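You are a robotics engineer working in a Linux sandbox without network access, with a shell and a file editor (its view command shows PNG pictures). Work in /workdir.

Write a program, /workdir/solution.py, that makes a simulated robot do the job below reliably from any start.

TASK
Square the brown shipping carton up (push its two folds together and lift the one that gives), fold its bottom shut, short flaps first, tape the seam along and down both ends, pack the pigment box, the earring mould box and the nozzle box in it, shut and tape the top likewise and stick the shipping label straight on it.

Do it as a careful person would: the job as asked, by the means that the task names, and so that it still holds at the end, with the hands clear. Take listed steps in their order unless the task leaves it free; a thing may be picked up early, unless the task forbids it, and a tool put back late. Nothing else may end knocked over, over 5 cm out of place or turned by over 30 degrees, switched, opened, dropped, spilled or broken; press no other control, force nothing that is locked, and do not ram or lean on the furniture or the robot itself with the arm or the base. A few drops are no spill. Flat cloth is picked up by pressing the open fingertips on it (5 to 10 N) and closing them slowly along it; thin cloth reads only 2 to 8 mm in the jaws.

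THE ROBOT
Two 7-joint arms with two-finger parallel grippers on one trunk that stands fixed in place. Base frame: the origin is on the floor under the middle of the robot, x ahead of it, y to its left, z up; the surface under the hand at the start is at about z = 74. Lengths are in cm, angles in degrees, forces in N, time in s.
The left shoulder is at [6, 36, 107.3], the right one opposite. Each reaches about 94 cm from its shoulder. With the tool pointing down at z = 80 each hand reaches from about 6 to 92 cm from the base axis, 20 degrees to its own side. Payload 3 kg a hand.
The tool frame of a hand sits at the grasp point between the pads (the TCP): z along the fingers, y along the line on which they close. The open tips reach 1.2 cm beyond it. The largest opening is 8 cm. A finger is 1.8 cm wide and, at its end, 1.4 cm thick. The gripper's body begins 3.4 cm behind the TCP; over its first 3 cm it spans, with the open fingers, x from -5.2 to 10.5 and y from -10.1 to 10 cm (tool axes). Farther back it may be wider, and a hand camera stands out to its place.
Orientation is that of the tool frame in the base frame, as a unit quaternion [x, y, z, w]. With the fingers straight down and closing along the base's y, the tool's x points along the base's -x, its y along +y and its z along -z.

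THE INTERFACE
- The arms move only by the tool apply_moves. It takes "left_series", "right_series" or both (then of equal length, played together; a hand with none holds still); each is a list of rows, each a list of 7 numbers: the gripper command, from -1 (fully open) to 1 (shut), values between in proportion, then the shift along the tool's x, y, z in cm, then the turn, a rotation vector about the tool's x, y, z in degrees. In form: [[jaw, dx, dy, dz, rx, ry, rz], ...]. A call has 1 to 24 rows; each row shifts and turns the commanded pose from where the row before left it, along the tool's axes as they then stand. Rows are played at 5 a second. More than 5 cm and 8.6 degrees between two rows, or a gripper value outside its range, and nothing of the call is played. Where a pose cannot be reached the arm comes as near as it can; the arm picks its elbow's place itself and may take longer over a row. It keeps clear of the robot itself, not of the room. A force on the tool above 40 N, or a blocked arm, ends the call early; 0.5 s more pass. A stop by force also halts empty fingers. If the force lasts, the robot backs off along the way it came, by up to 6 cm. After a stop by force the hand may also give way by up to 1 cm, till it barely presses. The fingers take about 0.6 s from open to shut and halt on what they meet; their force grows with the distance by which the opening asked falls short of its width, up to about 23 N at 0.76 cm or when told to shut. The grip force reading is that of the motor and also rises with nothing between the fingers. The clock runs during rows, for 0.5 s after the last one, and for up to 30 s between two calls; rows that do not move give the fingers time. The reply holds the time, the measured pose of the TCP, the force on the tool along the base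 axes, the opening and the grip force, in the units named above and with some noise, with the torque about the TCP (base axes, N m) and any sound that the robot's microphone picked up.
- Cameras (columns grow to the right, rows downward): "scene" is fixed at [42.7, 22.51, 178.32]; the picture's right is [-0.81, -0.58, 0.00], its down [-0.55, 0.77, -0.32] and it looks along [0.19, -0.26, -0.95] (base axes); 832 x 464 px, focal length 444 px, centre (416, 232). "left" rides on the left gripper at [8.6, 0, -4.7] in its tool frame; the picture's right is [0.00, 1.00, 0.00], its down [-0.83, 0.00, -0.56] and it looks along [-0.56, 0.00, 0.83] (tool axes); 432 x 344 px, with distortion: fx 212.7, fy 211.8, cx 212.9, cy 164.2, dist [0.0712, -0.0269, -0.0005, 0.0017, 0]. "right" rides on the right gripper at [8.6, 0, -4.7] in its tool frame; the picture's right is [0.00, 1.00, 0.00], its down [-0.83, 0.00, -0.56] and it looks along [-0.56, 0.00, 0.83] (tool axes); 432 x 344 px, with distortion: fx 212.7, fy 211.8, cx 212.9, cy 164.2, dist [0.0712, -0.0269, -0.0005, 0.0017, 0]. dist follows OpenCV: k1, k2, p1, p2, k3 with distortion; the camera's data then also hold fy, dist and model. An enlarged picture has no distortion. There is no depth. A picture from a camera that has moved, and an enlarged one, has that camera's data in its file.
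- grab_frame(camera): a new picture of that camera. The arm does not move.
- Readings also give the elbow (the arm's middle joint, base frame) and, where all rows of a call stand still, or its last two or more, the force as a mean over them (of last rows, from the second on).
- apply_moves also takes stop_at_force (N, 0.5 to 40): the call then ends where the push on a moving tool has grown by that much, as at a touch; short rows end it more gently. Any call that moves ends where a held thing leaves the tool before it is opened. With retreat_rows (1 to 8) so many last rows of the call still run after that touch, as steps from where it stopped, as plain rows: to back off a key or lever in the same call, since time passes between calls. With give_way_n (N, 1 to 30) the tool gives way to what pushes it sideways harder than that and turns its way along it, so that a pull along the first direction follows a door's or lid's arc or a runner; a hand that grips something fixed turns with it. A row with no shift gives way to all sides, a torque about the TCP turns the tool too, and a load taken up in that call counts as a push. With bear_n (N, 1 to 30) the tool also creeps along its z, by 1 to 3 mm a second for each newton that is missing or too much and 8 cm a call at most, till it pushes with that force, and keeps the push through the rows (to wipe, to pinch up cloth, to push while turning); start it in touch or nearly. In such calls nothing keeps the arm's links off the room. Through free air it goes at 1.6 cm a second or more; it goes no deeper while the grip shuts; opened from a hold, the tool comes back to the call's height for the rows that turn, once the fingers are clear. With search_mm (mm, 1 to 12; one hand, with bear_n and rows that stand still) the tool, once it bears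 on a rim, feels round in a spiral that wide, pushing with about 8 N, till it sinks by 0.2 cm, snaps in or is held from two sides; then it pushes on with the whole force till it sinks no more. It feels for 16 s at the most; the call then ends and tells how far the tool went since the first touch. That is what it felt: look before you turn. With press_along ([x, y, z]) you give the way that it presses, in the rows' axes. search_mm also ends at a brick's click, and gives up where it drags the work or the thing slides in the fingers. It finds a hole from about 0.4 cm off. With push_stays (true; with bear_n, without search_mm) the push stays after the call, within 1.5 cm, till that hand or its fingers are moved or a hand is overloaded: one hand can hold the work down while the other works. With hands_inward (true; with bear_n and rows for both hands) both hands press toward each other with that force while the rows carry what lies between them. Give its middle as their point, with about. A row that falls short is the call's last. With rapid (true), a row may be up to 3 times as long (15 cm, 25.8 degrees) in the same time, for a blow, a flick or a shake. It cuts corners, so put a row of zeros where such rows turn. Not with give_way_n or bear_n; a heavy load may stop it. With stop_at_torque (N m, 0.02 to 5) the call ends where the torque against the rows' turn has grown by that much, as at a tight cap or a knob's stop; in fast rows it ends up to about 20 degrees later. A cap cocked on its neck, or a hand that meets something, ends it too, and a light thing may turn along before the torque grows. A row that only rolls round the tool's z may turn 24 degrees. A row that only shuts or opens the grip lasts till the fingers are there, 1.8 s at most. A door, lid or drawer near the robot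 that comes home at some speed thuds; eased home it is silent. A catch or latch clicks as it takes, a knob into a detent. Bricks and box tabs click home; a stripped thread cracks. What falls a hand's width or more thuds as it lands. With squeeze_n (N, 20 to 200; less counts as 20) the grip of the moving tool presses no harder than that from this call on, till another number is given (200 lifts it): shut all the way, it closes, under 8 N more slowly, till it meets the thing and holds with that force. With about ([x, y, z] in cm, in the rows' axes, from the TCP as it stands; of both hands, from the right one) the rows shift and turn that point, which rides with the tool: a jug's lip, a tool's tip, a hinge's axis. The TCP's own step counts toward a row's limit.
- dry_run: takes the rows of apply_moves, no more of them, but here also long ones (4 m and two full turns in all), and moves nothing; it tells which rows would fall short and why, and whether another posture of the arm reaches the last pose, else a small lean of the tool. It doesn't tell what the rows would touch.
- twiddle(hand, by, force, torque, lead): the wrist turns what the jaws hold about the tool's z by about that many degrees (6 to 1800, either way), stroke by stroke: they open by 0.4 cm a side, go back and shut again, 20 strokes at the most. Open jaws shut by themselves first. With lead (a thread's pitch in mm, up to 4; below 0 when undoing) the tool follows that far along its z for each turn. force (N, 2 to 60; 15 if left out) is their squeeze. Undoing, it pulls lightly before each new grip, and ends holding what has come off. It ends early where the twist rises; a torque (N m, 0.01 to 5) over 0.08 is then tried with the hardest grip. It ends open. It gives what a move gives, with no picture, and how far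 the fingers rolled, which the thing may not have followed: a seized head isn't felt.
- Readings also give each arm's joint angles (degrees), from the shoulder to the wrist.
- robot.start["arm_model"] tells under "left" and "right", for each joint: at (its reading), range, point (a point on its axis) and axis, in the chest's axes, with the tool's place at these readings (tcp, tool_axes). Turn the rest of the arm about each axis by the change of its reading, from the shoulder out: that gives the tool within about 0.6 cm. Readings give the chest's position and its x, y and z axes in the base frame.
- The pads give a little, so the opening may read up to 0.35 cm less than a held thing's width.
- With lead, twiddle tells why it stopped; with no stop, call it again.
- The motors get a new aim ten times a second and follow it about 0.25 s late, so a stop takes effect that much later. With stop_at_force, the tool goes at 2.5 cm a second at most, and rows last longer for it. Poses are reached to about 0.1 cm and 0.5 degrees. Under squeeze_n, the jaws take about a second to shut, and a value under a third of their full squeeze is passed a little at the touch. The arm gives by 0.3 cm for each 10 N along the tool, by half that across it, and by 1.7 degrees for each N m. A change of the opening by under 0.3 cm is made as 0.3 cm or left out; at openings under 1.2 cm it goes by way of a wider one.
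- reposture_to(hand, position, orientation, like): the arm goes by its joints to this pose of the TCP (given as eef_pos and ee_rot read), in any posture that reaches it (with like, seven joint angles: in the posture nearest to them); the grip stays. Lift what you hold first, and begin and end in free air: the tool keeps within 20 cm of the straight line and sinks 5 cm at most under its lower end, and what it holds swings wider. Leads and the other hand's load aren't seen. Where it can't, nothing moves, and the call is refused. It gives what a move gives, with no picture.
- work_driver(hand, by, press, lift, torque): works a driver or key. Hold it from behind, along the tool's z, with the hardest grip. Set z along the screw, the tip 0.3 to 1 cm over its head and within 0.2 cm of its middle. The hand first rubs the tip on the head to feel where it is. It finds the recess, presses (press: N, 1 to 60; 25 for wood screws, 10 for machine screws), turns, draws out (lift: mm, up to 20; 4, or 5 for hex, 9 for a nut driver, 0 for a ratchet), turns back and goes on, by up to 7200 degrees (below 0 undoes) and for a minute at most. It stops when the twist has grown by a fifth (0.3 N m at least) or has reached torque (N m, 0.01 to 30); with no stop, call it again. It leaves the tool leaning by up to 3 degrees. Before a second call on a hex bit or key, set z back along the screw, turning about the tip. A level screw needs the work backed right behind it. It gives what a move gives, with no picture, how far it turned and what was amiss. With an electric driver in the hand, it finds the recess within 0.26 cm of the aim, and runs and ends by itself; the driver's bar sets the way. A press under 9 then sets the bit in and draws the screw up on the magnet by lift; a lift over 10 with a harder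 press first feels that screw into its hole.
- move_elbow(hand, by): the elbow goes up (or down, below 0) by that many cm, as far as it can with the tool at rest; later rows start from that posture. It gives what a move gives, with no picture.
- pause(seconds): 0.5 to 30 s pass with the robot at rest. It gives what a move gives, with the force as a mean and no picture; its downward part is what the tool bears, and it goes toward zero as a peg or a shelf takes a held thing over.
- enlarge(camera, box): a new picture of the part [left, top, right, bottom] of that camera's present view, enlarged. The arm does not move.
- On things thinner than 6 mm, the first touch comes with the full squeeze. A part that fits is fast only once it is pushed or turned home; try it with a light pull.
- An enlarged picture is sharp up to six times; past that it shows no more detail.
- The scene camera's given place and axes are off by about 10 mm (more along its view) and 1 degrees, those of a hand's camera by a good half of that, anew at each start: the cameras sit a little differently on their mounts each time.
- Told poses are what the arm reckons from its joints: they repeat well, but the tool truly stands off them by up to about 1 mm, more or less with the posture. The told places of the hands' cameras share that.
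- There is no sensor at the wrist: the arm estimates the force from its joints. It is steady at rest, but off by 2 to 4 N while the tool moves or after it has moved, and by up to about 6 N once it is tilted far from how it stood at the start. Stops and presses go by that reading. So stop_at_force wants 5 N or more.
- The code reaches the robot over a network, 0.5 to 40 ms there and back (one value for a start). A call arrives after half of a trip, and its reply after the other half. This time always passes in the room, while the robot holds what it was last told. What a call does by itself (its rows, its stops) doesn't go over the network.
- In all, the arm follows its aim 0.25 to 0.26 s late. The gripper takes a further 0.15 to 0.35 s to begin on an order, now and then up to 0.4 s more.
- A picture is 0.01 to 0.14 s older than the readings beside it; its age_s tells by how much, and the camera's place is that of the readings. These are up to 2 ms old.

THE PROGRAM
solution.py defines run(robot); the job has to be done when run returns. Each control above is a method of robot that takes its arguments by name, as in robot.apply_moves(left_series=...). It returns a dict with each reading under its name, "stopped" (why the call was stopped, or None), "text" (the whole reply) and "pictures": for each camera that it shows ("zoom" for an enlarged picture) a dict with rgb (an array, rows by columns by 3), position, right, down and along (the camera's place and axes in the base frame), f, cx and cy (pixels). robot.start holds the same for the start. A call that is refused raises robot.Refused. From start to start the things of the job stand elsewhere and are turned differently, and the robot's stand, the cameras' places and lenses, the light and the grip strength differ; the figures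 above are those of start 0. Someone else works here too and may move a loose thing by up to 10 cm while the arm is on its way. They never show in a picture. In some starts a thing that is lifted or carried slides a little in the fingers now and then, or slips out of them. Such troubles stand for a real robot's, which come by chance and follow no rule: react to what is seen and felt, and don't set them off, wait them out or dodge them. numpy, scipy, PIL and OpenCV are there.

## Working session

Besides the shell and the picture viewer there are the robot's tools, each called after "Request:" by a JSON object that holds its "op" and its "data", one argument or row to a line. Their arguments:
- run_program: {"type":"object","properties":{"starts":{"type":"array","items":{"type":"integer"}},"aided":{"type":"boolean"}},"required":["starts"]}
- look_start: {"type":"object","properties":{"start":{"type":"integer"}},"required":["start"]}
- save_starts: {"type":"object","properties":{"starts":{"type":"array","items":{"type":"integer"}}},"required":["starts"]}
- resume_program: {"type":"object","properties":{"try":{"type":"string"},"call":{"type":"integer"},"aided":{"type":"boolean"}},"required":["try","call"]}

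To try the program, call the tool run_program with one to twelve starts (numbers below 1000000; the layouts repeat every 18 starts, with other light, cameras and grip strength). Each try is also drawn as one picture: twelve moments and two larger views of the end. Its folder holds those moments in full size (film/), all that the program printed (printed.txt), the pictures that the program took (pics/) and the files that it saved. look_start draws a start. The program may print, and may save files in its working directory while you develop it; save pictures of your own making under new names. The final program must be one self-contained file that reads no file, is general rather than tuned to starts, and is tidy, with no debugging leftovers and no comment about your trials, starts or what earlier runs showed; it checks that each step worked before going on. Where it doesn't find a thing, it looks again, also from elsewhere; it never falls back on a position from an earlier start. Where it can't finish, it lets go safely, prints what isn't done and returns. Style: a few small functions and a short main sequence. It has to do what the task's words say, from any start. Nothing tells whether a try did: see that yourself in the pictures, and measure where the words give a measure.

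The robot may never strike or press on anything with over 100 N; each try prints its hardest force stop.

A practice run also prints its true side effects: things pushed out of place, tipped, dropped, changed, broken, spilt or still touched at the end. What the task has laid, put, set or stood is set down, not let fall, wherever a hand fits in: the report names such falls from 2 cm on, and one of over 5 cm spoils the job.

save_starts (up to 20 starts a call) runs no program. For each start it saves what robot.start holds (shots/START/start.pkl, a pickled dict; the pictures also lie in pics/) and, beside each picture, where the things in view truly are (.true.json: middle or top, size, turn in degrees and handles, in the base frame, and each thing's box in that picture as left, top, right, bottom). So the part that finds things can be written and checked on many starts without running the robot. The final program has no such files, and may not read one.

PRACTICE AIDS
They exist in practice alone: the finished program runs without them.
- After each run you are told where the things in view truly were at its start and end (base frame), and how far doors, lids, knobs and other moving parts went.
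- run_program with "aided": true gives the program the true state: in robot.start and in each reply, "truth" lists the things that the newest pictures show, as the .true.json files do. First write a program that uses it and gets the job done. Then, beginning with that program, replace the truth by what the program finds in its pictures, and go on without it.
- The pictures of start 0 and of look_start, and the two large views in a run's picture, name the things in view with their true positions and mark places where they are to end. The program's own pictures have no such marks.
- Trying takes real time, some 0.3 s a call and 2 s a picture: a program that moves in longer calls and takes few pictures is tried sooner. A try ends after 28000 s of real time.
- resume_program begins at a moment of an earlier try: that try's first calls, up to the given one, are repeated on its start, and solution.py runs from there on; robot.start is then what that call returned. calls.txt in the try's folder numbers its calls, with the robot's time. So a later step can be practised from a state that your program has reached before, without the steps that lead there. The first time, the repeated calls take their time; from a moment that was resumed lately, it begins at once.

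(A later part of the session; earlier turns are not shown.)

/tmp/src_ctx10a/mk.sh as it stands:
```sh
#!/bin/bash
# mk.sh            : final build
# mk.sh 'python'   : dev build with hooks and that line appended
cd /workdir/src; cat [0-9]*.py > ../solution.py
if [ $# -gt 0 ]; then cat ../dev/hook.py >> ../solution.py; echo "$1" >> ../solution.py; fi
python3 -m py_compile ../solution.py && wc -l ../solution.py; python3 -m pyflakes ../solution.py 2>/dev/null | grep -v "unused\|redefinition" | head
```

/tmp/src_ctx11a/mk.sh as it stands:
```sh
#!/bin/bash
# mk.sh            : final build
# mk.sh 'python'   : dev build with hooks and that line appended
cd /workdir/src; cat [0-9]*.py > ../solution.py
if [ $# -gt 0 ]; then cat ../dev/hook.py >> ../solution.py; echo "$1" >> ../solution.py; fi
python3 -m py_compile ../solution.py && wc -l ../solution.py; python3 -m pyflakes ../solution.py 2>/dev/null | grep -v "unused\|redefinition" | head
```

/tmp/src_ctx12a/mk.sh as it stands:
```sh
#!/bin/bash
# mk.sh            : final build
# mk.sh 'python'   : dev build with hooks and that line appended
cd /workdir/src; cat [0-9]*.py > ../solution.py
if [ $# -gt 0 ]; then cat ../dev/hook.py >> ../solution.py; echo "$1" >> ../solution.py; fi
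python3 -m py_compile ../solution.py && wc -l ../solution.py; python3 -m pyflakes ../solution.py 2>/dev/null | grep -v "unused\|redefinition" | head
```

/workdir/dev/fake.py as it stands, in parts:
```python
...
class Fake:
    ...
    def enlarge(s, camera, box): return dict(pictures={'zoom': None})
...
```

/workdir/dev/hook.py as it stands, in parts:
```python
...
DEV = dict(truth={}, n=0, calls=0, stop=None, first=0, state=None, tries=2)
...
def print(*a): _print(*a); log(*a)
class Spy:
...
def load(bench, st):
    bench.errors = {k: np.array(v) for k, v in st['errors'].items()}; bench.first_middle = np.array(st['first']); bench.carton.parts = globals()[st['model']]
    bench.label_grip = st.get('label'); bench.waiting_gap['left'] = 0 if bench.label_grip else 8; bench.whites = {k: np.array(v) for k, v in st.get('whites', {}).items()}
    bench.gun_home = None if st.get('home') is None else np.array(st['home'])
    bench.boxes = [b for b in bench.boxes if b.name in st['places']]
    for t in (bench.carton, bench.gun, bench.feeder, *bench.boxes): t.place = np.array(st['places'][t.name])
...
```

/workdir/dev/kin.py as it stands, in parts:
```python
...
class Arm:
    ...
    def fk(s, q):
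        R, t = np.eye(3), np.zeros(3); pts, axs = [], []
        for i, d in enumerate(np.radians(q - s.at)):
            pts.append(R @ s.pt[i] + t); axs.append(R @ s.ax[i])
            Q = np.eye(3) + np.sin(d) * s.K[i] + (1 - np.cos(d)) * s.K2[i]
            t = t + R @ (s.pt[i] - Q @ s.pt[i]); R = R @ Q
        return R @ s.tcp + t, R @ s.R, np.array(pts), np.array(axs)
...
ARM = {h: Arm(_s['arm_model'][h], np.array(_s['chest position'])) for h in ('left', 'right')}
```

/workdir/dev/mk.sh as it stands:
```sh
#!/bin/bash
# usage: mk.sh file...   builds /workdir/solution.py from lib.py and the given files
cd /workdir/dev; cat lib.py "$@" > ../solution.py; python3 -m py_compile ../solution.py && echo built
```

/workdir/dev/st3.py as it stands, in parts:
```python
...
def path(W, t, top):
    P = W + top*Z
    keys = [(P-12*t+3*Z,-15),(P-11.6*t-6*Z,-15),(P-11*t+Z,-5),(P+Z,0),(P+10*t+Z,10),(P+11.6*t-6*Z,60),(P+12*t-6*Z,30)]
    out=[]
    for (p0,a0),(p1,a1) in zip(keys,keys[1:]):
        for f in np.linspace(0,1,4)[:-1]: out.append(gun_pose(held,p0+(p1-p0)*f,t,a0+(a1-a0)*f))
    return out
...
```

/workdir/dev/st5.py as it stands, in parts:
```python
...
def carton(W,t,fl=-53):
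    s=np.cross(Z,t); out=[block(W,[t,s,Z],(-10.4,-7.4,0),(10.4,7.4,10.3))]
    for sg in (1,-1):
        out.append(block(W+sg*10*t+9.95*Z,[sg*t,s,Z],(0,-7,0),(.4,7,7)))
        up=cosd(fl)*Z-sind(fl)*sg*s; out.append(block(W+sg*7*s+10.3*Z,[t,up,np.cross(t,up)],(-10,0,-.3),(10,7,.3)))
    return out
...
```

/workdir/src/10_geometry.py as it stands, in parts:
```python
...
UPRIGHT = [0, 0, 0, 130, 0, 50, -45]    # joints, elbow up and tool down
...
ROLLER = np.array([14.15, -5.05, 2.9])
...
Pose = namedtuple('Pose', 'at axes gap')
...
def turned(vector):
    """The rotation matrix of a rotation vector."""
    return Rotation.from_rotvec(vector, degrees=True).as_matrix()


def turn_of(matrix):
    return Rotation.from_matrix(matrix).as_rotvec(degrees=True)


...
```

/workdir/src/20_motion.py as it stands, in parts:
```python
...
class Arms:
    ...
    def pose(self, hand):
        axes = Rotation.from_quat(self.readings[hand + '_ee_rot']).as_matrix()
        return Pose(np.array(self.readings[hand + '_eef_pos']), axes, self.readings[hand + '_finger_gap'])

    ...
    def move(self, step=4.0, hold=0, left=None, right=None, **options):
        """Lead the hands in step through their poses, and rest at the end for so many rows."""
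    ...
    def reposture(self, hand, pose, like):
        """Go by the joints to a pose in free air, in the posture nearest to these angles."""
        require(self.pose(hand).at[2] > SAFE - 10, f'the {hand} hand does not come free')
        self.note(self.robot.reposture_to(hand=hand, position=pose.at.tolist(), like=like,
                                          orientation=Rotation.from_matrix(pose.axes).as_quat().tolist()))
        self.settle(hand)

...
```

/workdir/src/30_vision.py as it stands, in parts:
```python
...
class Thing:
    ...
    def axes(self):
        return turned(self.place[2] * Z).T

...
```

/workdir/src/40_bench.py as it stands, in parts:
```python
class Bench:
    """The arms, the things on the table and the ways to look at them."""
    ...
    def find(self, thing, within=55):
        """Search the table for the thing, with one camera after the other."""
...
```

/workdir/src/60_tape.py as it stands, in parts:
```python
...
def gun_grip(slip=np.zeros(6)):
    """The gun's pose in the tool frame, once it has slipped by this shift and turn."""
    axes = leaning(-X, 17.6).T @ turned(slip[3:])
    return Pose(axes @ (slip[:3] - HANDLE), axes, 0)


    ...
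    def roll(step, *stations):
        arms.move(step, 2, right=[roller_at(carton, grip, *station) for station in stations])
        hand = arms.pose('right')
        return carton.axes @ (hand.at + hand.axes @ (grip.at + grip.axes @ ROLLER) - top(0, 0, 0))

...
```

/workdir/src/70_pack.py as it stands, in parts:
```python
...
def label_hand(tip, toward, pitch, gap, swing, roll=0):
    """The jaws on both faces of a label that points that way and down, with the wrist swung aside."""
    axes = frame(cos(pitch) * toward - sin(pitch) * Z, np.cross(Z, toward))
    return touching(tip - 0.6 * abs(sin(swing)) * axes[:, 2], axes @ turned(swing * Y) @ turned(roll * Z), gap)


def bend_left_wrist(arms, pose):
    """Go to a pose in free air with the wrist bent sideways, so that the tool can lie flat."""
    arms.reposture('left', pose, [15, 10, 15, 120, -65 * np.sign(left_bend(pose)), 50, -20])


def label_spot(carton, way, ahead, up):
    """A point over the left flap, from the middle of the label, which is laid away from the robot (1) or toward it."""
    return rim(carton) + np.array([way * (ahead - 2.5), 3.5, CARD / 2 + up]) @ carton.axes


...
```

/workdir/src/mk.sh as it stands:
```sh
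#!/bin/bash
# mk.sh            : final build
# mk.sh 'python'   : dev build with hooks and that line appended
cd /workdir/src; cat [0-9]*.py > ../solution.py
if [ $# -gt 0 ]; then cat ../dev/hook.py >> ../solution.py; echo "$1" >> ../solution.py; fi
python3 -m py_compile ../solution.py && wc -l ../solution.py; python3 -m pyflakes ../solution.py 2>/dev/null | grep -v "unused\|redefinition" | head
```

View /workdir/runs/091_start17/film.png

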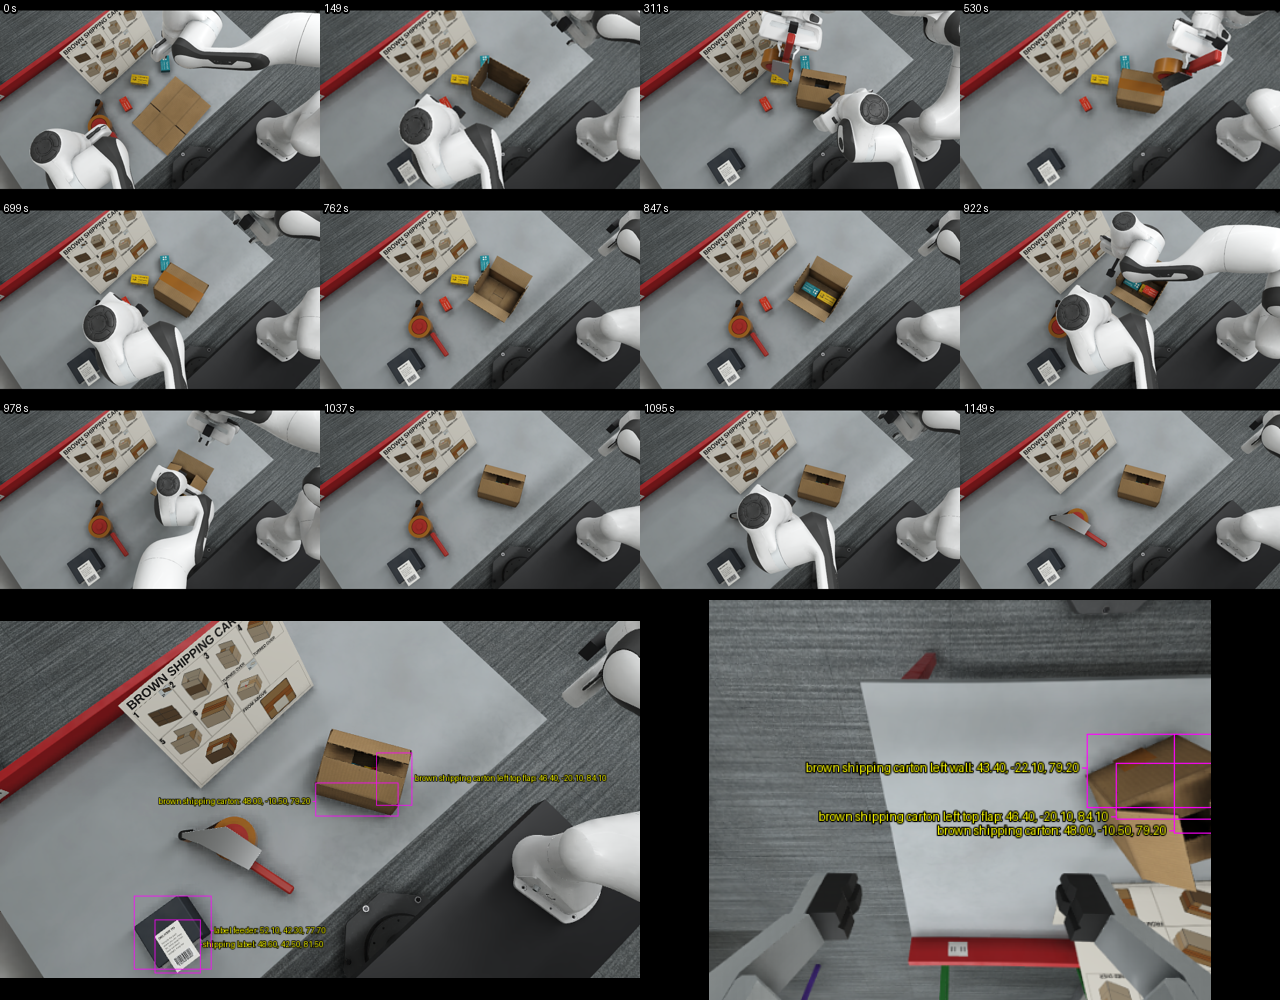

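```bash
cd /workdir/runs/091_start17; grep -E "^(18[3-9]|190|196|20[3-8]|259|260|311|312|34[0-5]|35[0-9]|36[0-9]|37[0-2]) " joints.txt; awk '/^== 8/,/^== 9/' log.txt | cut -c1-170 | tail -32; echo; grep -E "lay_tape:10(59|60|61)" ../091_start1/joints.txt ../091_start10/joints.txt ../091_start5/joints.txt; ls film
```

```text
183 grip:261 -31 -46 0 157 0 68 -31 | 27 71 42 65 -68 56 88 |
184 rise:265 -31 -46 0 157 0 68 -31 | 25 50 52 60 -54 80 76 |
185 tape_seam:1084 -31 -46 0 157 0 68 -31 | -40 65 88 87 7 79 82 |
186 reposture:276 -31 -46 0 157 0 68 -31 | -40 62 86 87 10 79 80 |
187 reposture:276 -31 -46 0 157 0 68 -31 | -40 60 85 87 12 80 79 |
188 reposture:276 -31 -46 0 157 0 68 -31 | -39 57 82 87 16 80 77 |
189 measure_grip:1011 8 -21 8 116 35 61 -59 | -40 57 82 87 16 80 77 |
196 lay_tape:1044 -22 -27 74 129 20 49 34 | -40 62 76 95 13 74 68 |
203 lay_tape:1054 -73 -40 123 110 33 39 28 | -57 55 85 110 17 72 68 |
204 lay_tape:1056 -72 -38 122 110 32 40 28 | -57 55 85 110 17 72 68 |
205 lay_tape:1057 9 11 35 136 -23 4 13 | -57 55 85 110 17 73 68 |
206 lay_tape:1058 20 15 21 135 -33 0 21 | -57 55 85 110 17 73 68 |
207 lay_tape:1059 21 15 21 135 -33 0 21 | -90 56 101 137 17 75 65 |
208 lay_tape:1060 21 15 21 135 -33 0 21 | -97 60 104 142 15 73 58 |
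259 lay_tape:1059 18 16 23 134 -37 0 25 | -90 57 101 136 17 75 66 |
260 lay_tape:1060 18 16 23 134 -37 0 25 | -98 62 104 143 14 73 57 |
311 lay_tape:1059 22 16 20 135 -33 0 22 | -90 56 101 136 17 76 65 |
312 lay_tape:1060 22 16 20 135 -33 0 22 | -98 62 103 143 14 73 56 |
340 rise:265 -31 -45 0 157 0 68 -31 | 25 50 52 60 -54 80 75 |
341 tape_seam:1084 -31 -45 0 157 0 68 -31 | -40 64 88 86 7 80 82 |
342 reposture:276 -31 -45 0 157 0 68 -31 | -40 62 86 87 10 80 80 |
343 reposture:276 -31 -45 0 157 0 68 -31 | -40 60 84 87 12 80 79 |
344 reposture:276 -31 -45 0 157 0 68 -31 | -39 57 82 87 15 81 77 |
345 measure_grip:1011 8 -20 8 116 35 61 -59 | -39 57 82 87 15 81 77 |
352 lay_tape:1044 -23 -27 75 129 20 49 34 | -41 62 76 95 13 73 68 |
353 lay_tape:1046 -69 -35 117 108 26 46 31 | -41 62 76 95 13 73 68 |
354 lay_tape:1047 -73 -40 123 109 32 39 29 | -41 62 76 95 13 73 68 |
357 lay_tape:1051 -73 -40 123 109 32 39 29 | -46 60 78 102 14 71 65 |
358 lay_tape:1052 -73 -40 123 109 32 39 29 | -47 59 80 101 15 73 67 |
359 lay_tape:1054 -73 -40 123 109 32 39 29 | -57 55 85 110 17 73 68 |
360 lay_tape:1056 -72 -39 122 109 32 40 29 | -57 55 85 110 17 73 68 |
361 lay_tape:1057 10 13 34 135 -29 4 18 | -57 55 85 110 17 73 68 |
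362 lay_tape:1058 20 16 21 134 -38 0 26 | -57 55 85 110 17 73 68 |
363 lay_tape:1059 20 16 21 134 -38 0 26 | -90 56 101 136 17 76 65 |
364 lay_tape:1060 20 16 21 134 -38 0 26 | -122 77 97 160 2 74 27 |
365 lay_tape:1061 20 16 21 134 -38 0 26 | -127 76 93 162 0 77 24 |
366 lay_tape:1065 20 16 21 134 -38 0 26 | -124 75 93 161 0 75 25 |
367 lay_tape:1065 20 16 21 134 -38 0 26 | -123 75 93 161 0 75 26 |
368 lay_tape:1065 20 16 21 134 -38 0 26 | -123 75 93 160 0 75 26 |
369 lay_tape:1065 20 16 21 134 -38 0 26 | -122 76 93 160 0 74 26 |
370 lay_tape:1068 20 16 21 134 -38 0 26 | -121 75 91 160 -1 74 25 |
371 lay_tape:1072 20 16 21 134 -38 0 26 | -120 74 88 160 -2 73 23 |
372 lay_tape:1072 20 16 21 134 -38 0 26 | -118 73 90 159 0 72 27 |
  L43 tape gu q0.93 [59 26 -4] err [-0.05 -0.1   0.21] 
   . 340 rise:265 r[ 1  0 -5]
  L44 grip q0.75 roller [-17.56  -3.28   5.58] true [-17.47  -3.34   5.76]
     roller 349 [14.   -0.03  7.94] F [ 1.3  0.1 -3.5] T0.08 g2.21
  L45 carton q0.83 [ 50 -13  38  91  68  89  83  91] err [0.09 0.04 0.01] 
     roller 352 [13.54 -0.02 -3.82] F [ 0.6 -0.6 -2.9] T0.07 g2.21
     roller 353 [13.52  0.07 -3.78] F [ 0.6  0.1 -3. ] T0.08 g2.21
     roller 354 [13.5   0.06 -3.79] F [ 0.4 -0.  -2.8] T0.04 g2.21
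  L46 carton q0.89 [ 50 -13  38  91  87  90  88  90] err [ 0.06 -0.06  0.15] 
     roller 357 [11.41 -0.01 -3.69] F [ 7.3  0.6 -2.3] T-0.81 g2.21 rip
     roller 358 [11.34  0.01 -0.91] F [ 5.1 -0.2 -4.3] T-0.80 g2.21 rip
     roller 359 [6.09 0.11 1.18] F [ 2.9 -0.1  6.3] T-0.09 g2.21 rip, rip
     roller 360 [6.09 0.15 1.18] F [2.8 0.3 6.8] T-0.07 g2.21
     roller 361 [6.02 0.13 1.18] F [1.  1.3 7.3] T0.06 g2.21
     roller 362 [6.01 0.04 1.18] F [0.5 0.5 6.7] T0.07 g2.21
   . 363 lay_tape:1059  heard: rip, rip, rip
     roller 363 [-9.67  0.04  1.18] F [ 3.1 -0.   7. ] T0.08 g2.21 rip, rip, rip
     roller 364 [-9.7   0.11  0.95] F [1.4 0.6 0.6] T-0.20 g2.21 rip, rip
     roller 365 [-12.45   0.06  -1.46] F [ 0.3  0.4 -1.8] T0.37 g2.21
     roller 366 [-11.47   0.13  -1.66] F [-8.4 -0.4 -0.4] T0.96 g2.21 rip
     roller 367 [-11.25   0.17  -1.72] F [-9.3 -0.7 -0.8] T1.05 g2.21 rip
     roller 368 [-11.1    0.17  -1.78] F [-9.6 -0.5 -0.9] T1.06 g2.24
     roller 369 [-10.82   0.18  -1.74] F [-9.6 -0.5 -0.4] T1.15 g2.27
     roller 370 [-10.77   0.26  -3.14] F [-6.9 -0.5  1. ] T1.17 g2.27
     roller 371 [-10.75   0.22  -4.77] F [-5.9  0.8  0.7] T1.26 g2.27 rip
     roller 372 [-10.65   0.23  -4.74] F [-4.1  0.3 -2.3] T0.89 g2.27
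     roller 373 [-10.63   0.25  -4.73] F [-3.7 -0.7 -3.4] T0.97 g2.27
   . 374 lay_tape:1072  heard: snap
     roller 374 [-10.72   0.23  -4.68] F [-8.2 -0.2 -2.6] T1.09 g2.30 snap
     roller 375 [-16.04   0.14   0.07] F [-0.8  2.1 -3.5] T0.09 g2.21
  L47 carton q0.90 [ 50 -13  39  89  89  90  87  91] err [ 0.09 -0.02  1.22] 
== 9 put the tape gun back call 390 t 666

../091_start1/joints.txt:226 lay_tape:1059 -79 -25 141 126 44 6 -20 | -109 48 105 139 18 94 54 |
../091_start1/joints.txt:227 lay_tape:1060 -78 -25 141 126 44 6 -20 | -135 71 97 153 2 97 19 |
../091_start1/joints.txt:228 lay_tape:1061 -78 -25 141 126 44 6 -20 | -139 71 93 154 -2 100 16 |
../091_start10/joints.txt:243 lay_tape:1059 17 36 34 108 -35 13 8 | -105 57 100 135 15 79 65 |
../091_start10/joints.txt:244 lay_tape:1060 17 36 34 108 -35 13 8 | -136 79 95 157 0 78 27 |
../091_start10/joints.txt:245 lay_tape:1061 17 36 34 108 -35 13 8 | -141 78 92 159 -2 82 25 |
../091_start10/joints.txt:564 lay_tape:1059 11 42 30 110 -23 7 -13 | -84 47 87 132 25 66 54 |
../091_start10/joints.txt:565 lay_tape:1060 11 41 30 110 -23 7 -13 | -114 64 87 159 12 55 11 |
../091_start10/joints.txt:566 lay_tape:1061 11 41 30 110 -23 7 -13 | -118 62 84 161 10 56 8 |
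../091_start5/joints.txt:207 lay_tape:1059 9 33 33 111 -2 14 -33 | -89 45 97 130 29 66 62 |
../091_start5/joints.txt:208 lay_tape:1060 9 33 33 111 -2 14 -33 | -119 67 101 161 19 51 20 |
../091_start5/joints.txt:209 lay_tape:1061 9 33 33 111 -2 14 -33 | -124 66 99 165 16 53 17 |
../091_start5/joints.txt:546 lay_tape:1059 7 43 34 110 -19 8 -23 | -84 50 89 134 25 59 57 |
../091_start5/joints.txt:547 lay_tape:1060 7 43 34 110 -19 8 -23 | -114 67 88 163 12 46 13 |
../091_start5/joints.txt:548 lay_tape:1061 7 43 34 110 -19 8 -23 | -118 65 85 166 10 47 10 |
00_0s.png
01_149s.png
02_311s.png
03_530s.png
04_699s.png
05_762s.png
06_847s.png
07_922s.png
08_978s.png
09_1037s.png
10_1095s.png
11_1149s.png
```

```bash
cd /workdir/dev; cat arms2.py kin.py
```

```text
import numpy as np
from kin import ARM
def spheres(h, q, names=False):
    p, R, pts, ax = ARM[h].fk(np.array(q, float)); side = ax[5] * (1 if h == 'right' else -1); w = pts[5]; z = R[:, 2]
    f = ax[4] * np.sign((w - pts[3]) @ ax[4]); w7 = p - 20.7 * z; S = []
    def seg(n, a, b, r0, r1, k): S.extend((n, a + t * (b - a), r0 + t * (r1 - r0)) for t in np.linspace(0, 1, k))
    seg('upper', pts[1], pts[2], 6.5, 6, 6); seg('elbow', pts[3] - 4 * ax[3], pts[3] + 4 * ax[3], 6, 6, 3)
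    seg('fore', w - 32 * f, w - 21 * f, 6, 5.3, 4); seg('neck', w - 19 * f + 3 * side, w - 13 * f + 7.5 * side, 4.8, 3.8, 3)
    seg('bar', w - 10 * f + 8.5 * side, w - 4 * f + 8.5 * side, 3.6, 4.4, 3); seg('hub', w + 8 * side, w + 1 * side, 5, 4.8, 4)
    seg('l6', w, w7, 4.6, 4.4, 3); seg('l7', w7 - 4 * z, w7 + 8 * z, 4.4, 4.4, 5)
    n, c, r = zip(*S); return np.array(c), np.array(r), n
def hand(h, q):
    p, R = ARM[h].fk(np.array(q, float))[:2]
    P = np.array([(0, y, z, 2.6) for y in np.linspace(-7.8, 7.8, 7) for z in (-5.8, -8.3)] + [(9, 0, -6.9, 2.3), (5, 0, -9, 1.6)])
    return p + P[:, :3] @ R.T, P[:, 3], ('hand',) * len(P)
def gap(ql, qr):
    A, B, a, b = spheres('left', ql), spheres('right', qr), hand('left', ql), hand('right', qr); out = []
    for U, V in ((A, B), (A, b), (a, B)):
        d = np.linalg.norm(U[0][:, None] - V[0], axis=2) - U[1][:, None] - V[1]; i, j = np.unravel_index(d.argmin(), d.shape); out.append((d.min(), U[2][i] + '-' + V[2][j]))
    return min(out)
if __name__ == '__main__':
    import glob, re
    ok = []
    for f in sorted(glob.glob('/workdir/runs/*/joints.txt')):
        log = open(f.replace('joints', 'log')).read(); bad = {int(m[1]): m[2] for m in re.finditer(r'   \. (\d+) .*?((?:would meet|on|near) the other arm.{0,25})', log)}
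        for l in open(f):
            t = l.replace('|', '').split(); q = np.array(t[-14:], float); q += .5 * np.sign(q); d, n = gap(q[:7], q[7:])
            if int(t[0]) in bad: print('MEET', f.split('/')[-2], t[0], t[1], '%.1f' % d, n, bad[int(t[0])])
            elif d < 5: ok.append((round(d, 1), n, f.split('/')[-2], t[0], t[1]))
    for o in sorted(ok)[:45]: print(*o)
import pickle, numpy as np
from scipy.spatial.transform import Rotation as Rot
_s = pickle.load(open('/workdir/shots/0/start.pkl', 'rb'))
class Arm:
    def __init__(s, model, chest):
        s.at = np.array(model['at']); s.lim = np.array(model['range']); s.pt = np.array(model['point']) + chest
        s.ax = np.array(model['axis']); s.ax /= np.linalg.norm(s.ax, axis=1)[:, None]
        s.tcp = np.array(model['tcp']) + chest; s.R = Rot.from_matrix(np.array(model['tool_axes']).T).as_matrix()
        s.K = [np.array([[0, -a[2], a[1]], [a[2], 0, -a[0]], [-a[1], a[0], 0]]) for a in s.ax]; s.K2 = [k @ k for k in s.K]
    def fk(s, q):
        R, t = np.eye(3), np.zeros(3); pts, axs = [], []
        for i, d in enumerate(np.radians(q - s.at)):
            pts.append(R @ s.pt[i] + t); axs.append(R @ s.ax[i])
            Q = np.eye(3) + np.sin(d) * s.K[i] + (1 - np.cos(d)) * s.K2[i]
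            t = t + R @ (s.pt[i] - Q @ s.pt[i]); R = R @ Q
        return R @ s.tcp + t, R @ s.R, np.array(pts), np.array(axs)
    def ik(s, p, R, q, iters=60, centre=0.05):
        q = np.array(q, float); mid = s.lim.mean(1); half = (s.lim[:, 1] - s.lim[:, 0]) / 2
        for it in range(iters):
            a, A, pts, axs = s.fk(q)
            e = np.r_[(p - a) / 30, Rot.from_matrix(R @ A.T).as_rotvec()]
            if np.linalg.norm(e) < 1e-3 and it > 3: break
            J = np.vstack([np.cross(axs, a - pts).T / 30, axs.T])
            Ji = J.T @ np.linalg.inv(J @ J.T + 1e-3 * np.eye(6))
            n = (q - mid) / half
            dq = Ji @ e + (np.eye(7) - Ji @ J) @ (-centre * n ** 5 * 4)
            q = np.clip(q + np.degrees(dq * min(1, 0.4 / np.abs(dq).max())), s.lim[:, 0] + 1, s.lim[:, 1] - 1)
        return q, np.linalg.norm(e)
    def margin(s, q): return np.minimum(q - s.lim[:, 0], s.lim[:, 1] - q).min()
ARM = {h: Arm(_s['arm_model'][h], np.array(_s['chest position'])) for h in ('left', 'right')}
```

```bash
cd /workdir; for r in 091_start1 091_start10 091_start5 083_start0; do for c in $(grep -E "lay_tape:(1059|1060)" runs/$r/joints.txt | cut -d' ' -f1); do grep "roller $c " runs/$r/log.txt; done; done
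cat > dev/xrun.sh <<'E'
#!/bin/bash
# xrun.sh RUN STEP file.py : dev build whose run() loads that state and calls experiment(bench)
f=$(ls -d /workdir/runs/$1* | head -1)/state$(printf %02d $2).json
/workdir/src/mk.sh "TRIES=2; DEV.update(first=$2, state=$(sed s/null/None/g $f))
$(cat $3)
def run(robot):
    bench = DEV['bench'] = Bench(Spy(robot)); load(bench, DEV['state']); experiment(bench)"
E
chmod +x dev/xrun.sh
cat > dev/y1.py <<'E'
def experiment(bench):
    arms = bench.arms; g = gun_grip(); h = arms.pose('right'); arms.aim['right'] = h._replace(gap=0)
    P = h.at + h.axes @ (g.at + g.axes @ ROLLER) - 0.45 * Z; A = turned(38 * Z).T
    for t in range(0, 45, 4):
        R = turned(-t * A[1]); r0 = h.axes @ (g.at + g.axes @ ROLLER)
        arms.move(1, 2, right=Pose(P - R @ r0, R @ h.axes, 0)); r = arms.readings; p = arms.pose('right')
        print(t + 10, A @ (p.at + p.axes @ (g.at + g.axes @ ROLLER) - P), A @ r['right_ft_force'], A @ r['right_wrist_torque'], p.gap, A @ r['left_ft_force'], re.findall('heard: (.*)', r['text']))
        if t in (0, 24): bench.robot.enlarge(camera='scene', box=[380, 90, 620, 290])
E
dev/xrun.sh 091_start17 8 dev/y1.py
```

```text
     roller 226 [-9.16  0.22  1.18] F [-0.2  1.5 11.4] T-0.82 g2.42 rip, rip, rip, rip
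     roller 227 [-9.72  0.1   0.77] F [-0.7  3.2  0.2] T-0.41 g2.27 rip, rip
     roller 243 [-9.44  0.17  1.14] F [ 3.9 -3.1 10. ] T-0.04 g2.20 rip, rip, rip
     roller 244 [-9.61  0.15  0.9 ] F [ 1.7 -4.3  0.4] T-0.14 g2.20 rip, rip
     roller 564 [-9.63  0.17  1.07] F [ 2.8 -3.6  6.4] T0.02 g2.20 rip, rip, rip
     roller 565 [-9.74  0.23  0.83] F [ 1.7 -4.9 -3.9] T0.07 g2.20 rip, rip
     roller 207 [-10.04   0.14   1.19] F [-1.7  1.4  2.5] T0.50 g2.20 rip, rip, rip
     roller 208 [-9.88  0.13  0.89] F [ 0.   1.8 -4.1] T0.32 g2.34 rip
     roller 546 [-9.5   0.27  1.26] F [ 1.4  2.6 11.5] T-0.24 g2.20 rip, rip, rip
     roller 547 [-9.9   0.15  0.85] F [ 1.5  1.7 -3.1] T0.26 g2.28 rip
1430 ../solution.py
```

Request:
{"op": "resume_program", "data": {
  "try": "091_start17",
  "call": 207,
  "aided": true
}}

```text
start 17: the program ran to its end; ended at 353 s after 14 calls; force stops 0; side effects: po carton front bottom is still touched; po gun is still touched; picture: runs/092_start17/film.png
truly, at the start (base frame, cm): brown shipping carton middle [44.0, 2.7, 74.2], turned -83.0 degrees; pigment box middle [69.3, -3.6, 75.7], turned -138.0 degrees; brown shipping carton inside top [39.6, 2.1, 81.3], turned -83.0 degrees; earring mould box middle [67.7, -19.6, 75.5], turned 143.0 degrees; nozzle box middle [64.1, 10.1, 75.4], turned 170.0 degrees; shipping label middle [48.6, 42.5, 81.5], turned -94.0 degrees; brown shipping carton back top flap middle [54.3, -10.2, 75.1], turned to 0.0 degrees (shut 90.0, open 0.0); label feeder middle [52.1, 42.3, 77.7], turned -94.0 degrees; red tape gun middle [59.4, 26.0, 76.9], turned -5.0 degrees; brown shipping carton back wall middle [45.7, -11.2, 75.1], turned to 178.0 degrees (shut 90.0, open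 0.0); leaflet middle [88.5, -3.3, 87.3], turned -85.0 degrees; brown shipping carton front top flap middle [52.6, 3.7, 74.2], turned to 0.0 degrees (shut 90.0, open 0.0); brown shipping carton back bottom flap middle [37.1, -12.3, 75.1], turned to 0.0 degrees (shut 90.0, open 0.0); brown shipping carton left top flap middle [51.8, 6.7, 74.8], turned to 0.0 degrees (shut 90.0, open 0.0); brown shipping carton left wall middle [43.6, 5.7, 74.8], turned to 2.0 degrees (shut 90.0, open 0.0); brown shipping carton left bottom flap middle [35.5, 4.7, 74.8], turned to 0.0 degrees (shut 90.0, open 0.0)
truly, at the end (base frame, cm): brown shipping carton middle [45.0, -7.4, 86.1], turned -142.0 degrees; pigment box middle [69.3, -3.6, 75.7], turned -138.0 degrees; brown shipping carton inside top [49.4, -13.1, 90.6], turned -142.0 degrees; earring mould box middle [67.7, -19.6, 75.5], turned 143.0 degrees; nozzle box middle [64.1, 10.1, 75.4], turned 170.0 degrees; shipping label middle [48.6, 42.5, 81.5], turned -94.0 degrees; brown shipping carton front bottom flap middle [47.2, -10.2, 91.2], turned to 90.3 degrees (shut 90.0, open 0.0); red tape gun middle [34.9, -24.1, 104.5], turned 38.0 degrees; brown shipping carton left bottom flap middle [54.6, -9.0, 90.8], turned to 90.0 degrees (shut 90.0, open 0.0); brown shipping carton right bottom flap middle [44.2, -17.2, 90.8], turned to 90.0 degrees (shut 90.0, open 0.0); brown shipping carton back bottom flap middle [51.6, -15.9, 91.2], turned to 90.3 degrees (shut 90.0, open 0.0); brown shipping carton left wall middle [57.4, -6.8, 86.1], turned to 89.8 degrees (shut 90.0, open 0.0); brown shipping carton right wall middle [41.4, -19.4, 86.1], turned to 89.8 degrees (shut 90.0, open 0.0); brown shipping carton back wall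 middle [53.8, -18.7, 86.1], turned to 90.2 degrees (shut 90.0, open 0.0); brown shipping carton front top flap middle [45.0, -7.4, 77.5], turned to 0.7 degrees (shut 90.0, open 0.0); brown shipping carton left top flap middle [57.4, -6.8, 77.9], turned to -0.0 degrees (shut 90.0, open 0.0)
truly, parts that move: brown shipping carton back top flap turns from 90 (shut) to 0 (open) degrees: 0 at the start, 0 to 5.5 on the way, 1.8 at the end; brown shipping carton back wall turns from 90 (shut) to 0 (open) degrees: 178 at the start, 45 to 178 on the way, 90.2 at the end; brown shipping carton front top flap turns from 90 (shut) to 0 (open) degrees: 0 at the start, -2.1 to 4.6 on the way, 0.7 at the end; brown shipping carton back bottom flap turns from 90 (shut) to 0 (open) degrees: 0 at the start, -95.2 to 90.8 on the way, 90.3 at the end; brown shipping carton left top flap turns from 90 (shut) to 0 (open) degrees: 0 at the start, 0 to 0 on the way, -0 at the end; brown shipping carton left wall turns from 90 (shut) to 0 (open) degrees: 2 at the start, 2 to 135 on the way, 89.8 at the end; brown shipping carton left bottom flap turns from 90 (shut) to 0 (open) degrees: 0 at the start, 0 to 109.5 on the way, 90 at the end; brown shipping carton front bottom flap turns from 90 (shut) to 0 (open) degrees: 0 at the start, -95.6 to 90.3 on the way, 90.3 at the end
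10 [-0.02  0.01  0.42] [ 3.53  2.57 28.2 ] [-0.14  0.12  0.19] 2.21 [-1.48 -0.75 10.1 ] []
14 [-0.04  0.03  0.45] [ 1.66  2.13 27.4 ] [-0.08 -0.26  0.13] 2.21 [-1.29 -0.51 10.1 ] []
18 [-0.06  0.01  0.45] [-0.53  1.43 25.3 ] [ 0.05 -0.1   0.25] 2.21 [-1.27 -0.66 10.  ] []
22 [0.03 0.03 0.44] [-1.89  1.48 25.3 ] [-0.06 -0.42  0.24] 2.21 [-1.03  0.3  10.2 ] []
26 [ 0.2  -0.07  0.43] [-0.68  2.05 20.8 ] [-0.23 -0.65  0.12] 2.21 [-1.16  0.14 10.3 ] []
30 [ 0.25 -0.06  0.37] [-0.69  0.41 17.3 ] [-0.23 -0.83 -0.04] 2.21 [-1.27  0.49 10.4 ] []
34 [ 0.2  -0.05  0.3 ] [-0.28 -0.03 12.5 ] [-0.06 -0.83 -0.07] 2.21 [-1.21  0.56 10.4 ] []
38 [ 0.28 -0.02  0.27] [ 0.35  0.61 10.7 ] [-0.08 -0.76  0.15] 2.21 [-1.56 -0.05 10.3 ] []
42 [ 0.24 -0.06  0.23] [1.85 0.58 7.7 ] [ 0.13 -0.79  0.36] 2.21 [-1.5   0.03 10.5 ] []
46 [ 0.21 -0.1   0.23] [1.97 0.24 7.  ] [-0.16 -0.67  0.37] 2.21 [-1.38  0.19 10.5 ] []
50 [0.19 0.01 0.23] [ 2.5  -0.05  6.3 ] [-0.06 -0.89  0.16] 2.21 [-1.39  0.33 10.8 ] []
54 [0.1  0.03 0.21] [2.34 0.07 5.3 ] [-0.01 -0.82  0.33] 2.21 [-1.3   0.13 10.5 ] []
```

```bash
cd /workdir; python3 - <<'E'
import sys; sys.path.insert(0,'dev'); from ed import sub
sub('60', '''    roll(1, (-9.7, 0.8, 10))
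    roll(1, (-9.7, 0.8, 54))
''', '''    roll(1, *[(-9.7, 0.8, tilt) for tilt in range(10, 55, 4)])
''')
E
cd runs/091_start10; python3 -c "
import json; d=json.load(open('state22.json')); print(d['label'], d['places'])"; awk '$1>=600 && $1<=640' joints.txt; cd ../091_start5;  python3 -c "
import json; d=json.load(open('state22.json')); print(d['label'], d['places'])"; grep -E "bend_left|stick_label" joints.txt | head -5
```

```text
[1, [-30, 180]] {'carton': [59.38, -18.09, 18.23, 90.08, 84.86, 83.66, 84.62, 90.09], 'tape gun': [57.26, 11.74, -1.5], 'label feeder': [62.73, 27.74, -4.18]}
601 swivel:756 21 38 20 115 0 5 -31 | 0 32 4 112 28 48 -132 |
602 swivel:757 18 41 23 110 -1 10 -36 | 0 29 4 116 32 44 -128 |
603 swivel:758 8 27 32 118 2 17 -38 | -2 19 3 115 27 55 -125 |
604 rise:265 2 12 37 113 9 36 -39 | -3 8 2 107 24 73 -117 |
605 travel:270 -1 -12 33 123 16 57 -41 | -10 -23 0 135 13 66 -82 |
606 reposture:276 14 -11 18 123 12 56 -38 | -10 -23 0 135 13 66 -82 |
607 reposture:276 14 -11 18 123 12 56 -39 | 20 -27 -28 135 0 64 -70 |
611 travel:270 -23 -46 -8 157 -5 68 -26 | -12 -47 -17 157 -13 70 -19 |
612 reposture:276 -30 -46 -1 157 0 68 -31 | -12 -47 -17 157 -13 70 -19 |
613 reposture:276 -30 -46 -1 157 0 68 -31 | -31 -46 0 157 0 68 -31 |
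615 reposture:276 -13 -2 17 130 71 32 22 | -31 -46 0 157 0 68 -31 |
616 take_label:1227 -11 0 16 145 98 30 -9 | -31 -46 0 157 0 68 -31 |
618 take_label:1229 -11 14 14 145 120 32 -38 | -31 -46 0 157 0 68 -31 |
619 take_label:1230 -13 16 17 141 117 30 -34 | -30 -46 0 157 0 68 -31 |
620 grip:261 -13 16 17 141 117 30 -35 | -31 -46 0 157 0 68 -31 |
621 take_label:1232 -12 0 18 143 98 29 -8 | -30 -46 0 157 0 68 -31 |
622 take_label:1232 -12 -1 18 143 95 29 -3 | -30 -46 0 157 0 68 -31 |
623 take_label:1233 -12 -5 18 142 87 30 5 | -30 -46 0 157 0 68 -31 |
624 reposture:276 -31 -46 0 157 0 68 -31 | -30 -46 0 157 0 68 -31 |
626 travel:270 6 -11 26 124 14 56 -40 | -3 -24 -7 135 11 65 -80 |
627 reposture:276 14 -11 18 124 13 56 -39 | -3 -24 -7 135 11 65 -80 |
628 reposture:276 14 -11 18 124 13 56 -39 | 21 -27 -28 135 0 64 -70 |
632 stick_label:1250 14 -11 18 124 13 56 -39 | 22 18 -37 91 24 83 -128 |
633 <lambda>:1278 14 -12 17 122 13 58 -39 | 21 18 -37 88 24 86 -127 |
634 travel:270 -22 -47 -8 157 -6 69 -25 | -5 -49 -22 157 -18 71 -14 |
635 reposture:276 -31 -46 0 157 0 68 -31 | -5 -50 -22 157 -18 71 -14 |
636 reposture:276 -31 -46 0 157 0 68 -31 | -31 -46 0 157 0 68 -31 |
637 travel:270 4 -12 27 124 15 56 -41 | -3 -24 -6 135 11 66 -80 |
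638 reposture:276 13 -11 19 124 13 56 -39 | -3 -24 -6 135 11 66 -80 |
639 reposture:276 13 -11 19 124 13 56 -39 | 20 -27 -27 135 0 64 -71 |
[1, [15, 0]] {'carton': [60.12, -17.25, 19.71, 89.99, 82.81, 89.96, 83.85, 89.0], 'tape gun': [72.98, 11.31, -6.37], 'label feeder': [72.37, 29.47, 12.67]}
598 stick_label:1250 11 -11 20 124 13 56 -39 | 13 19 -26 88 22 83 -126 |
600 stick_label:1252 56 44 4 81 -60 78 24 | 13 19 -26 88 22 83 -126 |
603 stick_label:1254 50 46 9 82 -52 71 18 | 13 19 -26 88 22 83 -126 |
604 stick_label:1255 50 46 9 82 -52 70 19 | 27 39 -8 88 22 77 -153 |
605 stick_label:1256 50 46 9 82 -52 70 19 | 28 40 -8 89 21 74 -153 |
```

```bash
cd /workdir/dev; cat > s3.py <<'E'
"""label steps: joints at the laying pose and the joint-line excursion of each reposture"""
import sys, glob, numpy as np, ghost
from kin import ARM
from multiprocessing import Pool
PL = {1: (44, -10, 25), 17: (51, -17, 18)}
def job(k):
    place = PL.get(k, (59, -17, 18)); out = []
    def patch(ns): ns['swivel'] = lambda *a: None
    def custom(ns, b, f):
        old = f.reposture_to
        def rp(hand, position, orientation, like=None):
            q0 = f.q[hand].copy(); r = old(hand, position, orientation, like); q1 = f.q[hand]
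            if abs(like[4]) == 65:
                P = np.array([ARM[hand].fk(q)[0] for q in np.linspace(q0, q1, 21)]); d = np.linalg.norm(P - np.linspace(P[0], P[-1], 21), axis=1).max()
                out.append(f'{q1.round().astype(int)} off {d:.0f} sink {min(P[0, 2], P[-1, 2]) - P[:, 2].min():.0f}')
            return r
        f.reposture_to = rp
        b.find(b.gun); b.find(b.feeder); b.boxes = []; b.first_middle = np.array([*place[:2], 74.])
        b.carton.parts, b.carton.place = ns['carton_on_bottom'], np.array([*place, 90, 90, 90, 90, 90], float); b.carton.name = 'label'; f.things = None
        ns['take_label'](b); ns['stick_label'](b)
        return f'{k} {b.label_grip} ' + ' | '.join(out) + ' '.join(f'{kk} {v:.1f}' for (i, w, kk), (v, m) in f.notes.items() if kk != 'HANDS')
    return ghost.one(k, patch=patch, custom=custom)
if __name__ == '__main__':
    with Pool(2) as p:
        for t in p.imap(job, range(18)): print(t[:220], flush=True)
E
OMP_NUM_THREADS=1 python3 s3.py
```

```text
0 (1, (0, 180)) [ -3   8   0 119  48  26  20] off 4 sink 0 | [  32   25   32   98  -74   71 -158] off 3 sink 0
1 (-1, (55, 0)) [ 16 -17  14 147 -56  83  -3] off 4 sink 1 | [ 16  -1  15 134  93  58 111] off 3 sink 0
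2 (1, (-15, 180)) [ -4  -7   4 136  59  27  24] off 3 sink 0 | [  28   17   29  109  -81   50 -152] off 4 sink 0
3 (1, (15, 0)) [  2  10   7 115 -55  30 -29] off 11 sink 0 | [ 42  34  26  82 -68  90  17] off 2 sink 0
4 (1, (15, 0)) [ -1   9   2 115 -55  39 -19] off 9 sink 0 | [ 42  34  26  82 -68  90  17] off 2 sink 0
5 (1, (15, 0)) [  3  12   7 111 -55  37 -23] off 11 sink 0 | [ 42  34  26  82 -68  90  17] off 2 sink 0
6 (1, (15, 0)) [  4  21   8  99 -53  41 -25] off 12 sink 0 | [ 42  34  26  82 -68  90  17] off 2 sink 0
7 (1, (0, 0)) [ -2 -15  -2 144 -55  26 -12] off 6 sink 0 | [ 36  24  26  98 -72  70  22] off 3 sink 0
8 (1, (0, 0)) [  3 -11   5 139 -53  30  -8] off 8 sink 0 | [ 36  24  26  98 -72  70  22] off 3 sink 0
9 (1, (30, 0)) [  7 -16   8 144 -62  47 -15] off 7 sink 0 | [ 50  48  22  59 -68 110  11] off 1 sink 0
10 (1, (-30, 180)) [ -1  -4   5 132  71  32  23] off 4 sink 0 | [  28   13   23  114  -97   31 -139] off 6 sink 0
11 (1, (-15, 180)) [ -4  10  -1 113  54  43  17] off 4 sink 0 | [  28   17   29  109  -81   50 -152] off 4 sink 0
12 (1, (-15, 180)) [ -2  -4   5 133  59  24  27] off 4 sink 0 | [  28   17   29  109  -81   50 -152] off 4 sink 0
13 (1, (15, 0)) [  5   0   8 125 -56  41 -14] off 9 sink 0 | [ 42  34  26  82 -68  90  17] off 2 sink 0
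14 (1, (0, 0)) [  2  16   8 107 -48  30 -21] off 12 sink 0 | [ 36  24  26  98 -72  70  22] off 3 sink 0
15 (1, (-30, 180)) [ -9 -16  -1 144  69  37  19] off 3 sink 0 | [  28   13   23  114  -97   31 -139] off 6 sink 0
16 (1, (0, 0)) [  3  13   6 110 -51  39  -8] off 11 sink 0 | [ 36  24  26  98 -72  70  22] off 3 sink 0
17 (1, (-30, 180)) [-13 -17  -5 145  62  47  14] off 2 sink 0 | [  31    5   26  123  -94   35 -136] off 7 sink 0
```

```bash
cd /workdir; cat > dev/y2.py <<'E'
def dry(bench, hand, poses):
    a = bench.arms.aim[hand]; rows = []
    for b in poses:
        rows.append([1.0, *map(float, a.axes.T @ (b.at - a.at)), *map(float, turn_of(a.axes.T @ b.axes))]); a = b
    return bench.robot.dry_run(**{hand + '_series': rows})['text'][:330].replace('\n', ' ')
def experiment(bench):
    arms, carton = bench.arms, bench.carton; way = 1; arms.aim['left'] = arms.aim['left']._replace(gap=0); home = arms.aim['left']
    for grip in [(-30, 180), (-15, 180), (0, 180), (0, 0), (30, 0)]:
        def giver(ahead, up, pitch, gap=0):
            return label_hand(label_spot(carton, way, ahead, up), way * carton.axes[0], pitch, gap, *grip)
        print(grip, dry(bench, 'left', [giver(-1.6, 22, 70), giver(-1.6, 22, 35), giver(-1.6, 5.7, 35), giver(-3.2, 1.7, 50), giver(-8, 4.2, 50)]))
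        for up, pitch in ((22, 35), (22, 50), (16, 35)):
            try:
                bend_left_wrist(arms, giver(-1.6, up, pitch)); print('  ok', up, pitch, arms.readings['left_joint angles']); 
                print('  ', dry(bench, 'left', [giver(-1.6, 8, 35), giver(-1.6, 5.7, 35), giver(-3.2, 1.7, 50), giver(-8, 4.2, 50)]))
                arms.reposture('left', home, UPRIGHT); break
            except Exception as e: print('  ', up, pitch, e)
E
dev/xrun.sh 091_start10 22 dev/y2.py
```

```text
1438 ../solution.py
```

Request:
{"op": "resume_program", "data": {
  "try": "091_start10",
  "call": 632,
  "aided": true
}}

```text
start 10: the program ran to its end; ended at 1101 s after 21 calls; force stops 4, the hardest at 50 N; side effects: po label is still touched; pigment box was let fall 2 cm into its place; picture: runs/093_start10/film.png
truly, at the start (base frame, cm): brown shipping carton middle [52.1, -30.2, 74.2], turned -55.0 degrees; pigment box middle [58.7, -9.2, 75.7], turned 148.0 degrees; brown shipping carton inside top [48.5, -32.8, 81.3], turned -55.0 degrees; earring mould box middle [75.1, -18.8, 75.5], turned 60.0 degrees; nozzle box middle [71.9, -3.8, 75.4], turned 155.0 degrees; shipping label middle [58.4, 27.6, 81.5], turned -94.0 degrees; red tape gun middle [56.9, 11.0, 76.9], turned -2.0 degrees; brown shipping carton left bottom flap middle [43.6, -32.5, 74.8], turned to 0.0 degrees (shut 90.0, open 0.0); brown shipping carton front bottom flap middle [45.0, -35.2, 74.2], turned to 0.0 degrees (shut 90.0, open 0.0); brown shipping carton back bottom flap middle [53.2, -46.6, 75.1], turned to 0.0 degrees (shut 90.0, open 0.0); label feeder middle [62.0, 27.4, 77.7], turned -94.0 degrees; brown shipping carton left wall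 middle [50.3, -27.7, 74.8], turned to 2.0 degrees (shut 90.0, open 0.0); brown shipping carton back wall middle [60.2, -41.6, 75.1], turned to 178.0 degrees (shut 90.0, open 0.0); brown shipping carton left top flap middle [57.1, -23.0, 74.8], turned to 0.0 degrees (shut 90.0, open 0.0); brown shipping carton front top flap middle [59.1, -25.2, 74.2], turned to 0.0 degrees (shut 90.0, open 0.0); brown shipping carton back top flap middle [67.2, -36.6, 75.1], turned to 0.0 degrees (shut 90.0, open 0.0)
truly, at the end (base frame, cm): brown shipping carton middle [57.0, -11.5, 79.2], turned 18.0 degrees; pigment box middle [54.8, -19.7, 76.5], turned 18.0 degrees; brown shipping carton inside top [59.2, -18.3, 74.8], turned 18.0 degrees; earring mould box middle [63.4, -16.3, 76.2], turned 17.0 degrees; nozzle box middle [54.3, -19.9, 79.6], turned -162.0 degrees; shipping label middle [50.5, 1.8, 108.3], turned 114.0 degrees; brown shipping carton back top flap middle [60.4, -21.7, 84.3], turned to 90.3 degrees (shut 90.0, open 0.0); brown shipping carton front top flap middle [58.1, -14.9, 84.3], turned to 90.3 degrees (shut 90.0, open 0.0); brown shipping carton back wall middle [61.5, -25.1, 79.2], turned to 90.2 degrees (shut 90.0, open 0.0); brown shipping carton right top flap middle [65.5, -16.2, 83.9], turned to 89.9 degrees (shut 90.0, open 0.0); brown shipping carton left top flap middle [52.9, -20.4, 83.9], turned to 89.9 degrees (shut 90.0, open 0.0); red tape gun middle [54.2, 8.9, 76.9], turned 1.0 degrees; brown shipping carton right wall middle [68.9, -15.1, 79.2], turned to 89.8 degrees (shut 90.0, open 0.0); brown shipping carton left wall middle [49.5, -21.5, 79.2], turned to 89.8 degrees (shut 90.0, open 0.0); label feeder middle [62.0, 27.4, 77.7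], turned -94.0 degrees
truly, parts that move: brown shipping carton left bottom flap turns from 90 (shut) to 0 (open) degrees: 0 at the start, 0 to 111.3 on the way, 89.7 at the end; brown shipping carton front bottom flap turns from 90 (shut) to 0 (open) degrees: 0 at the start, -95.2 to 90.3 on the way, 90 at the end; brown shipping carton back bottom flap turns from 90 (shut) to 0 (open) degrees: 0 at the start, -96.6 to 90.7 on the way, 90 at the end; brown shipping carton left wall turns from 90 (shut) to 0 (open) degrees: 2 at the start, 2 to 135 on the way, 89.8 at the end; brown shipping carton back wall turns from 90 (shut) to 0 (open) degrees: 178 at the start, 45 to 178 on the way, 90.2 at the end; brown shipping carton left top flap turns from 90 (shut) to 0 (open) degrees: 0 at the start, -0.5 to 108.5 on the way, 89.9 at the end; brown shipping carton front top flap turns from 90 (shut) to 0 (open) degrees: 0 at the start, -94.6 to 90.3 on the way, 90.3 at the end; brown shipping carton back top flap turns from 90 (shut) to 0 (open) degrees: 0 at the start, -95.4 to 90.9 on the way, 90.3 at the end
(-30, 180) every row is in reach
   22 35 it found no way there; nothing moved
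  ok 22 50 [2.3, 20.6, 49.6, 110.5, -80.9, 30.3, -153.9]
   every row is in reach
(-15, 180) left hand would fall short: row 3, 4, 5 (row 3: joint 2, 7 at its end (1 is at the shoulder); short by 15.3 cm and 1.0 degrees; another posture of the arm reaches the last pose)
  ok 22 35 [23.4, 20.6, 35.7, 105.9, -83.4, 53.7, -152.1]
   every row is in reach
(0, 180) left hand would fall short: row 1, 2, 3, 4, 5 (row 1: joint 7 at its end (1 is at the shoulder); short by 0.5 cm and 4.0 degrees; another posture of the arm reaches the last pose)
  ok 22 35 [25.9, 29.8, 41.3, 94.4, -78.9, 76.3, -157.6]
   every row is in reach
(0, 0) every row is in reach
  ok 22 35 [54.0, 24.0, 5.5, 95.2, -64.8, 65.4, 19.2]
   every row is in reach
(30, 0) left hand would fall short: row 1, 2 (row 1: the arm is stretched; short by 1.4 cm and 3.0 degrees; another posture of the arm reaches the last pose)
  ok 22 35 [79.6, 53.4, -33.6, 55.1, -30.5, 97.0, -1.2]
   every row is in reach
```

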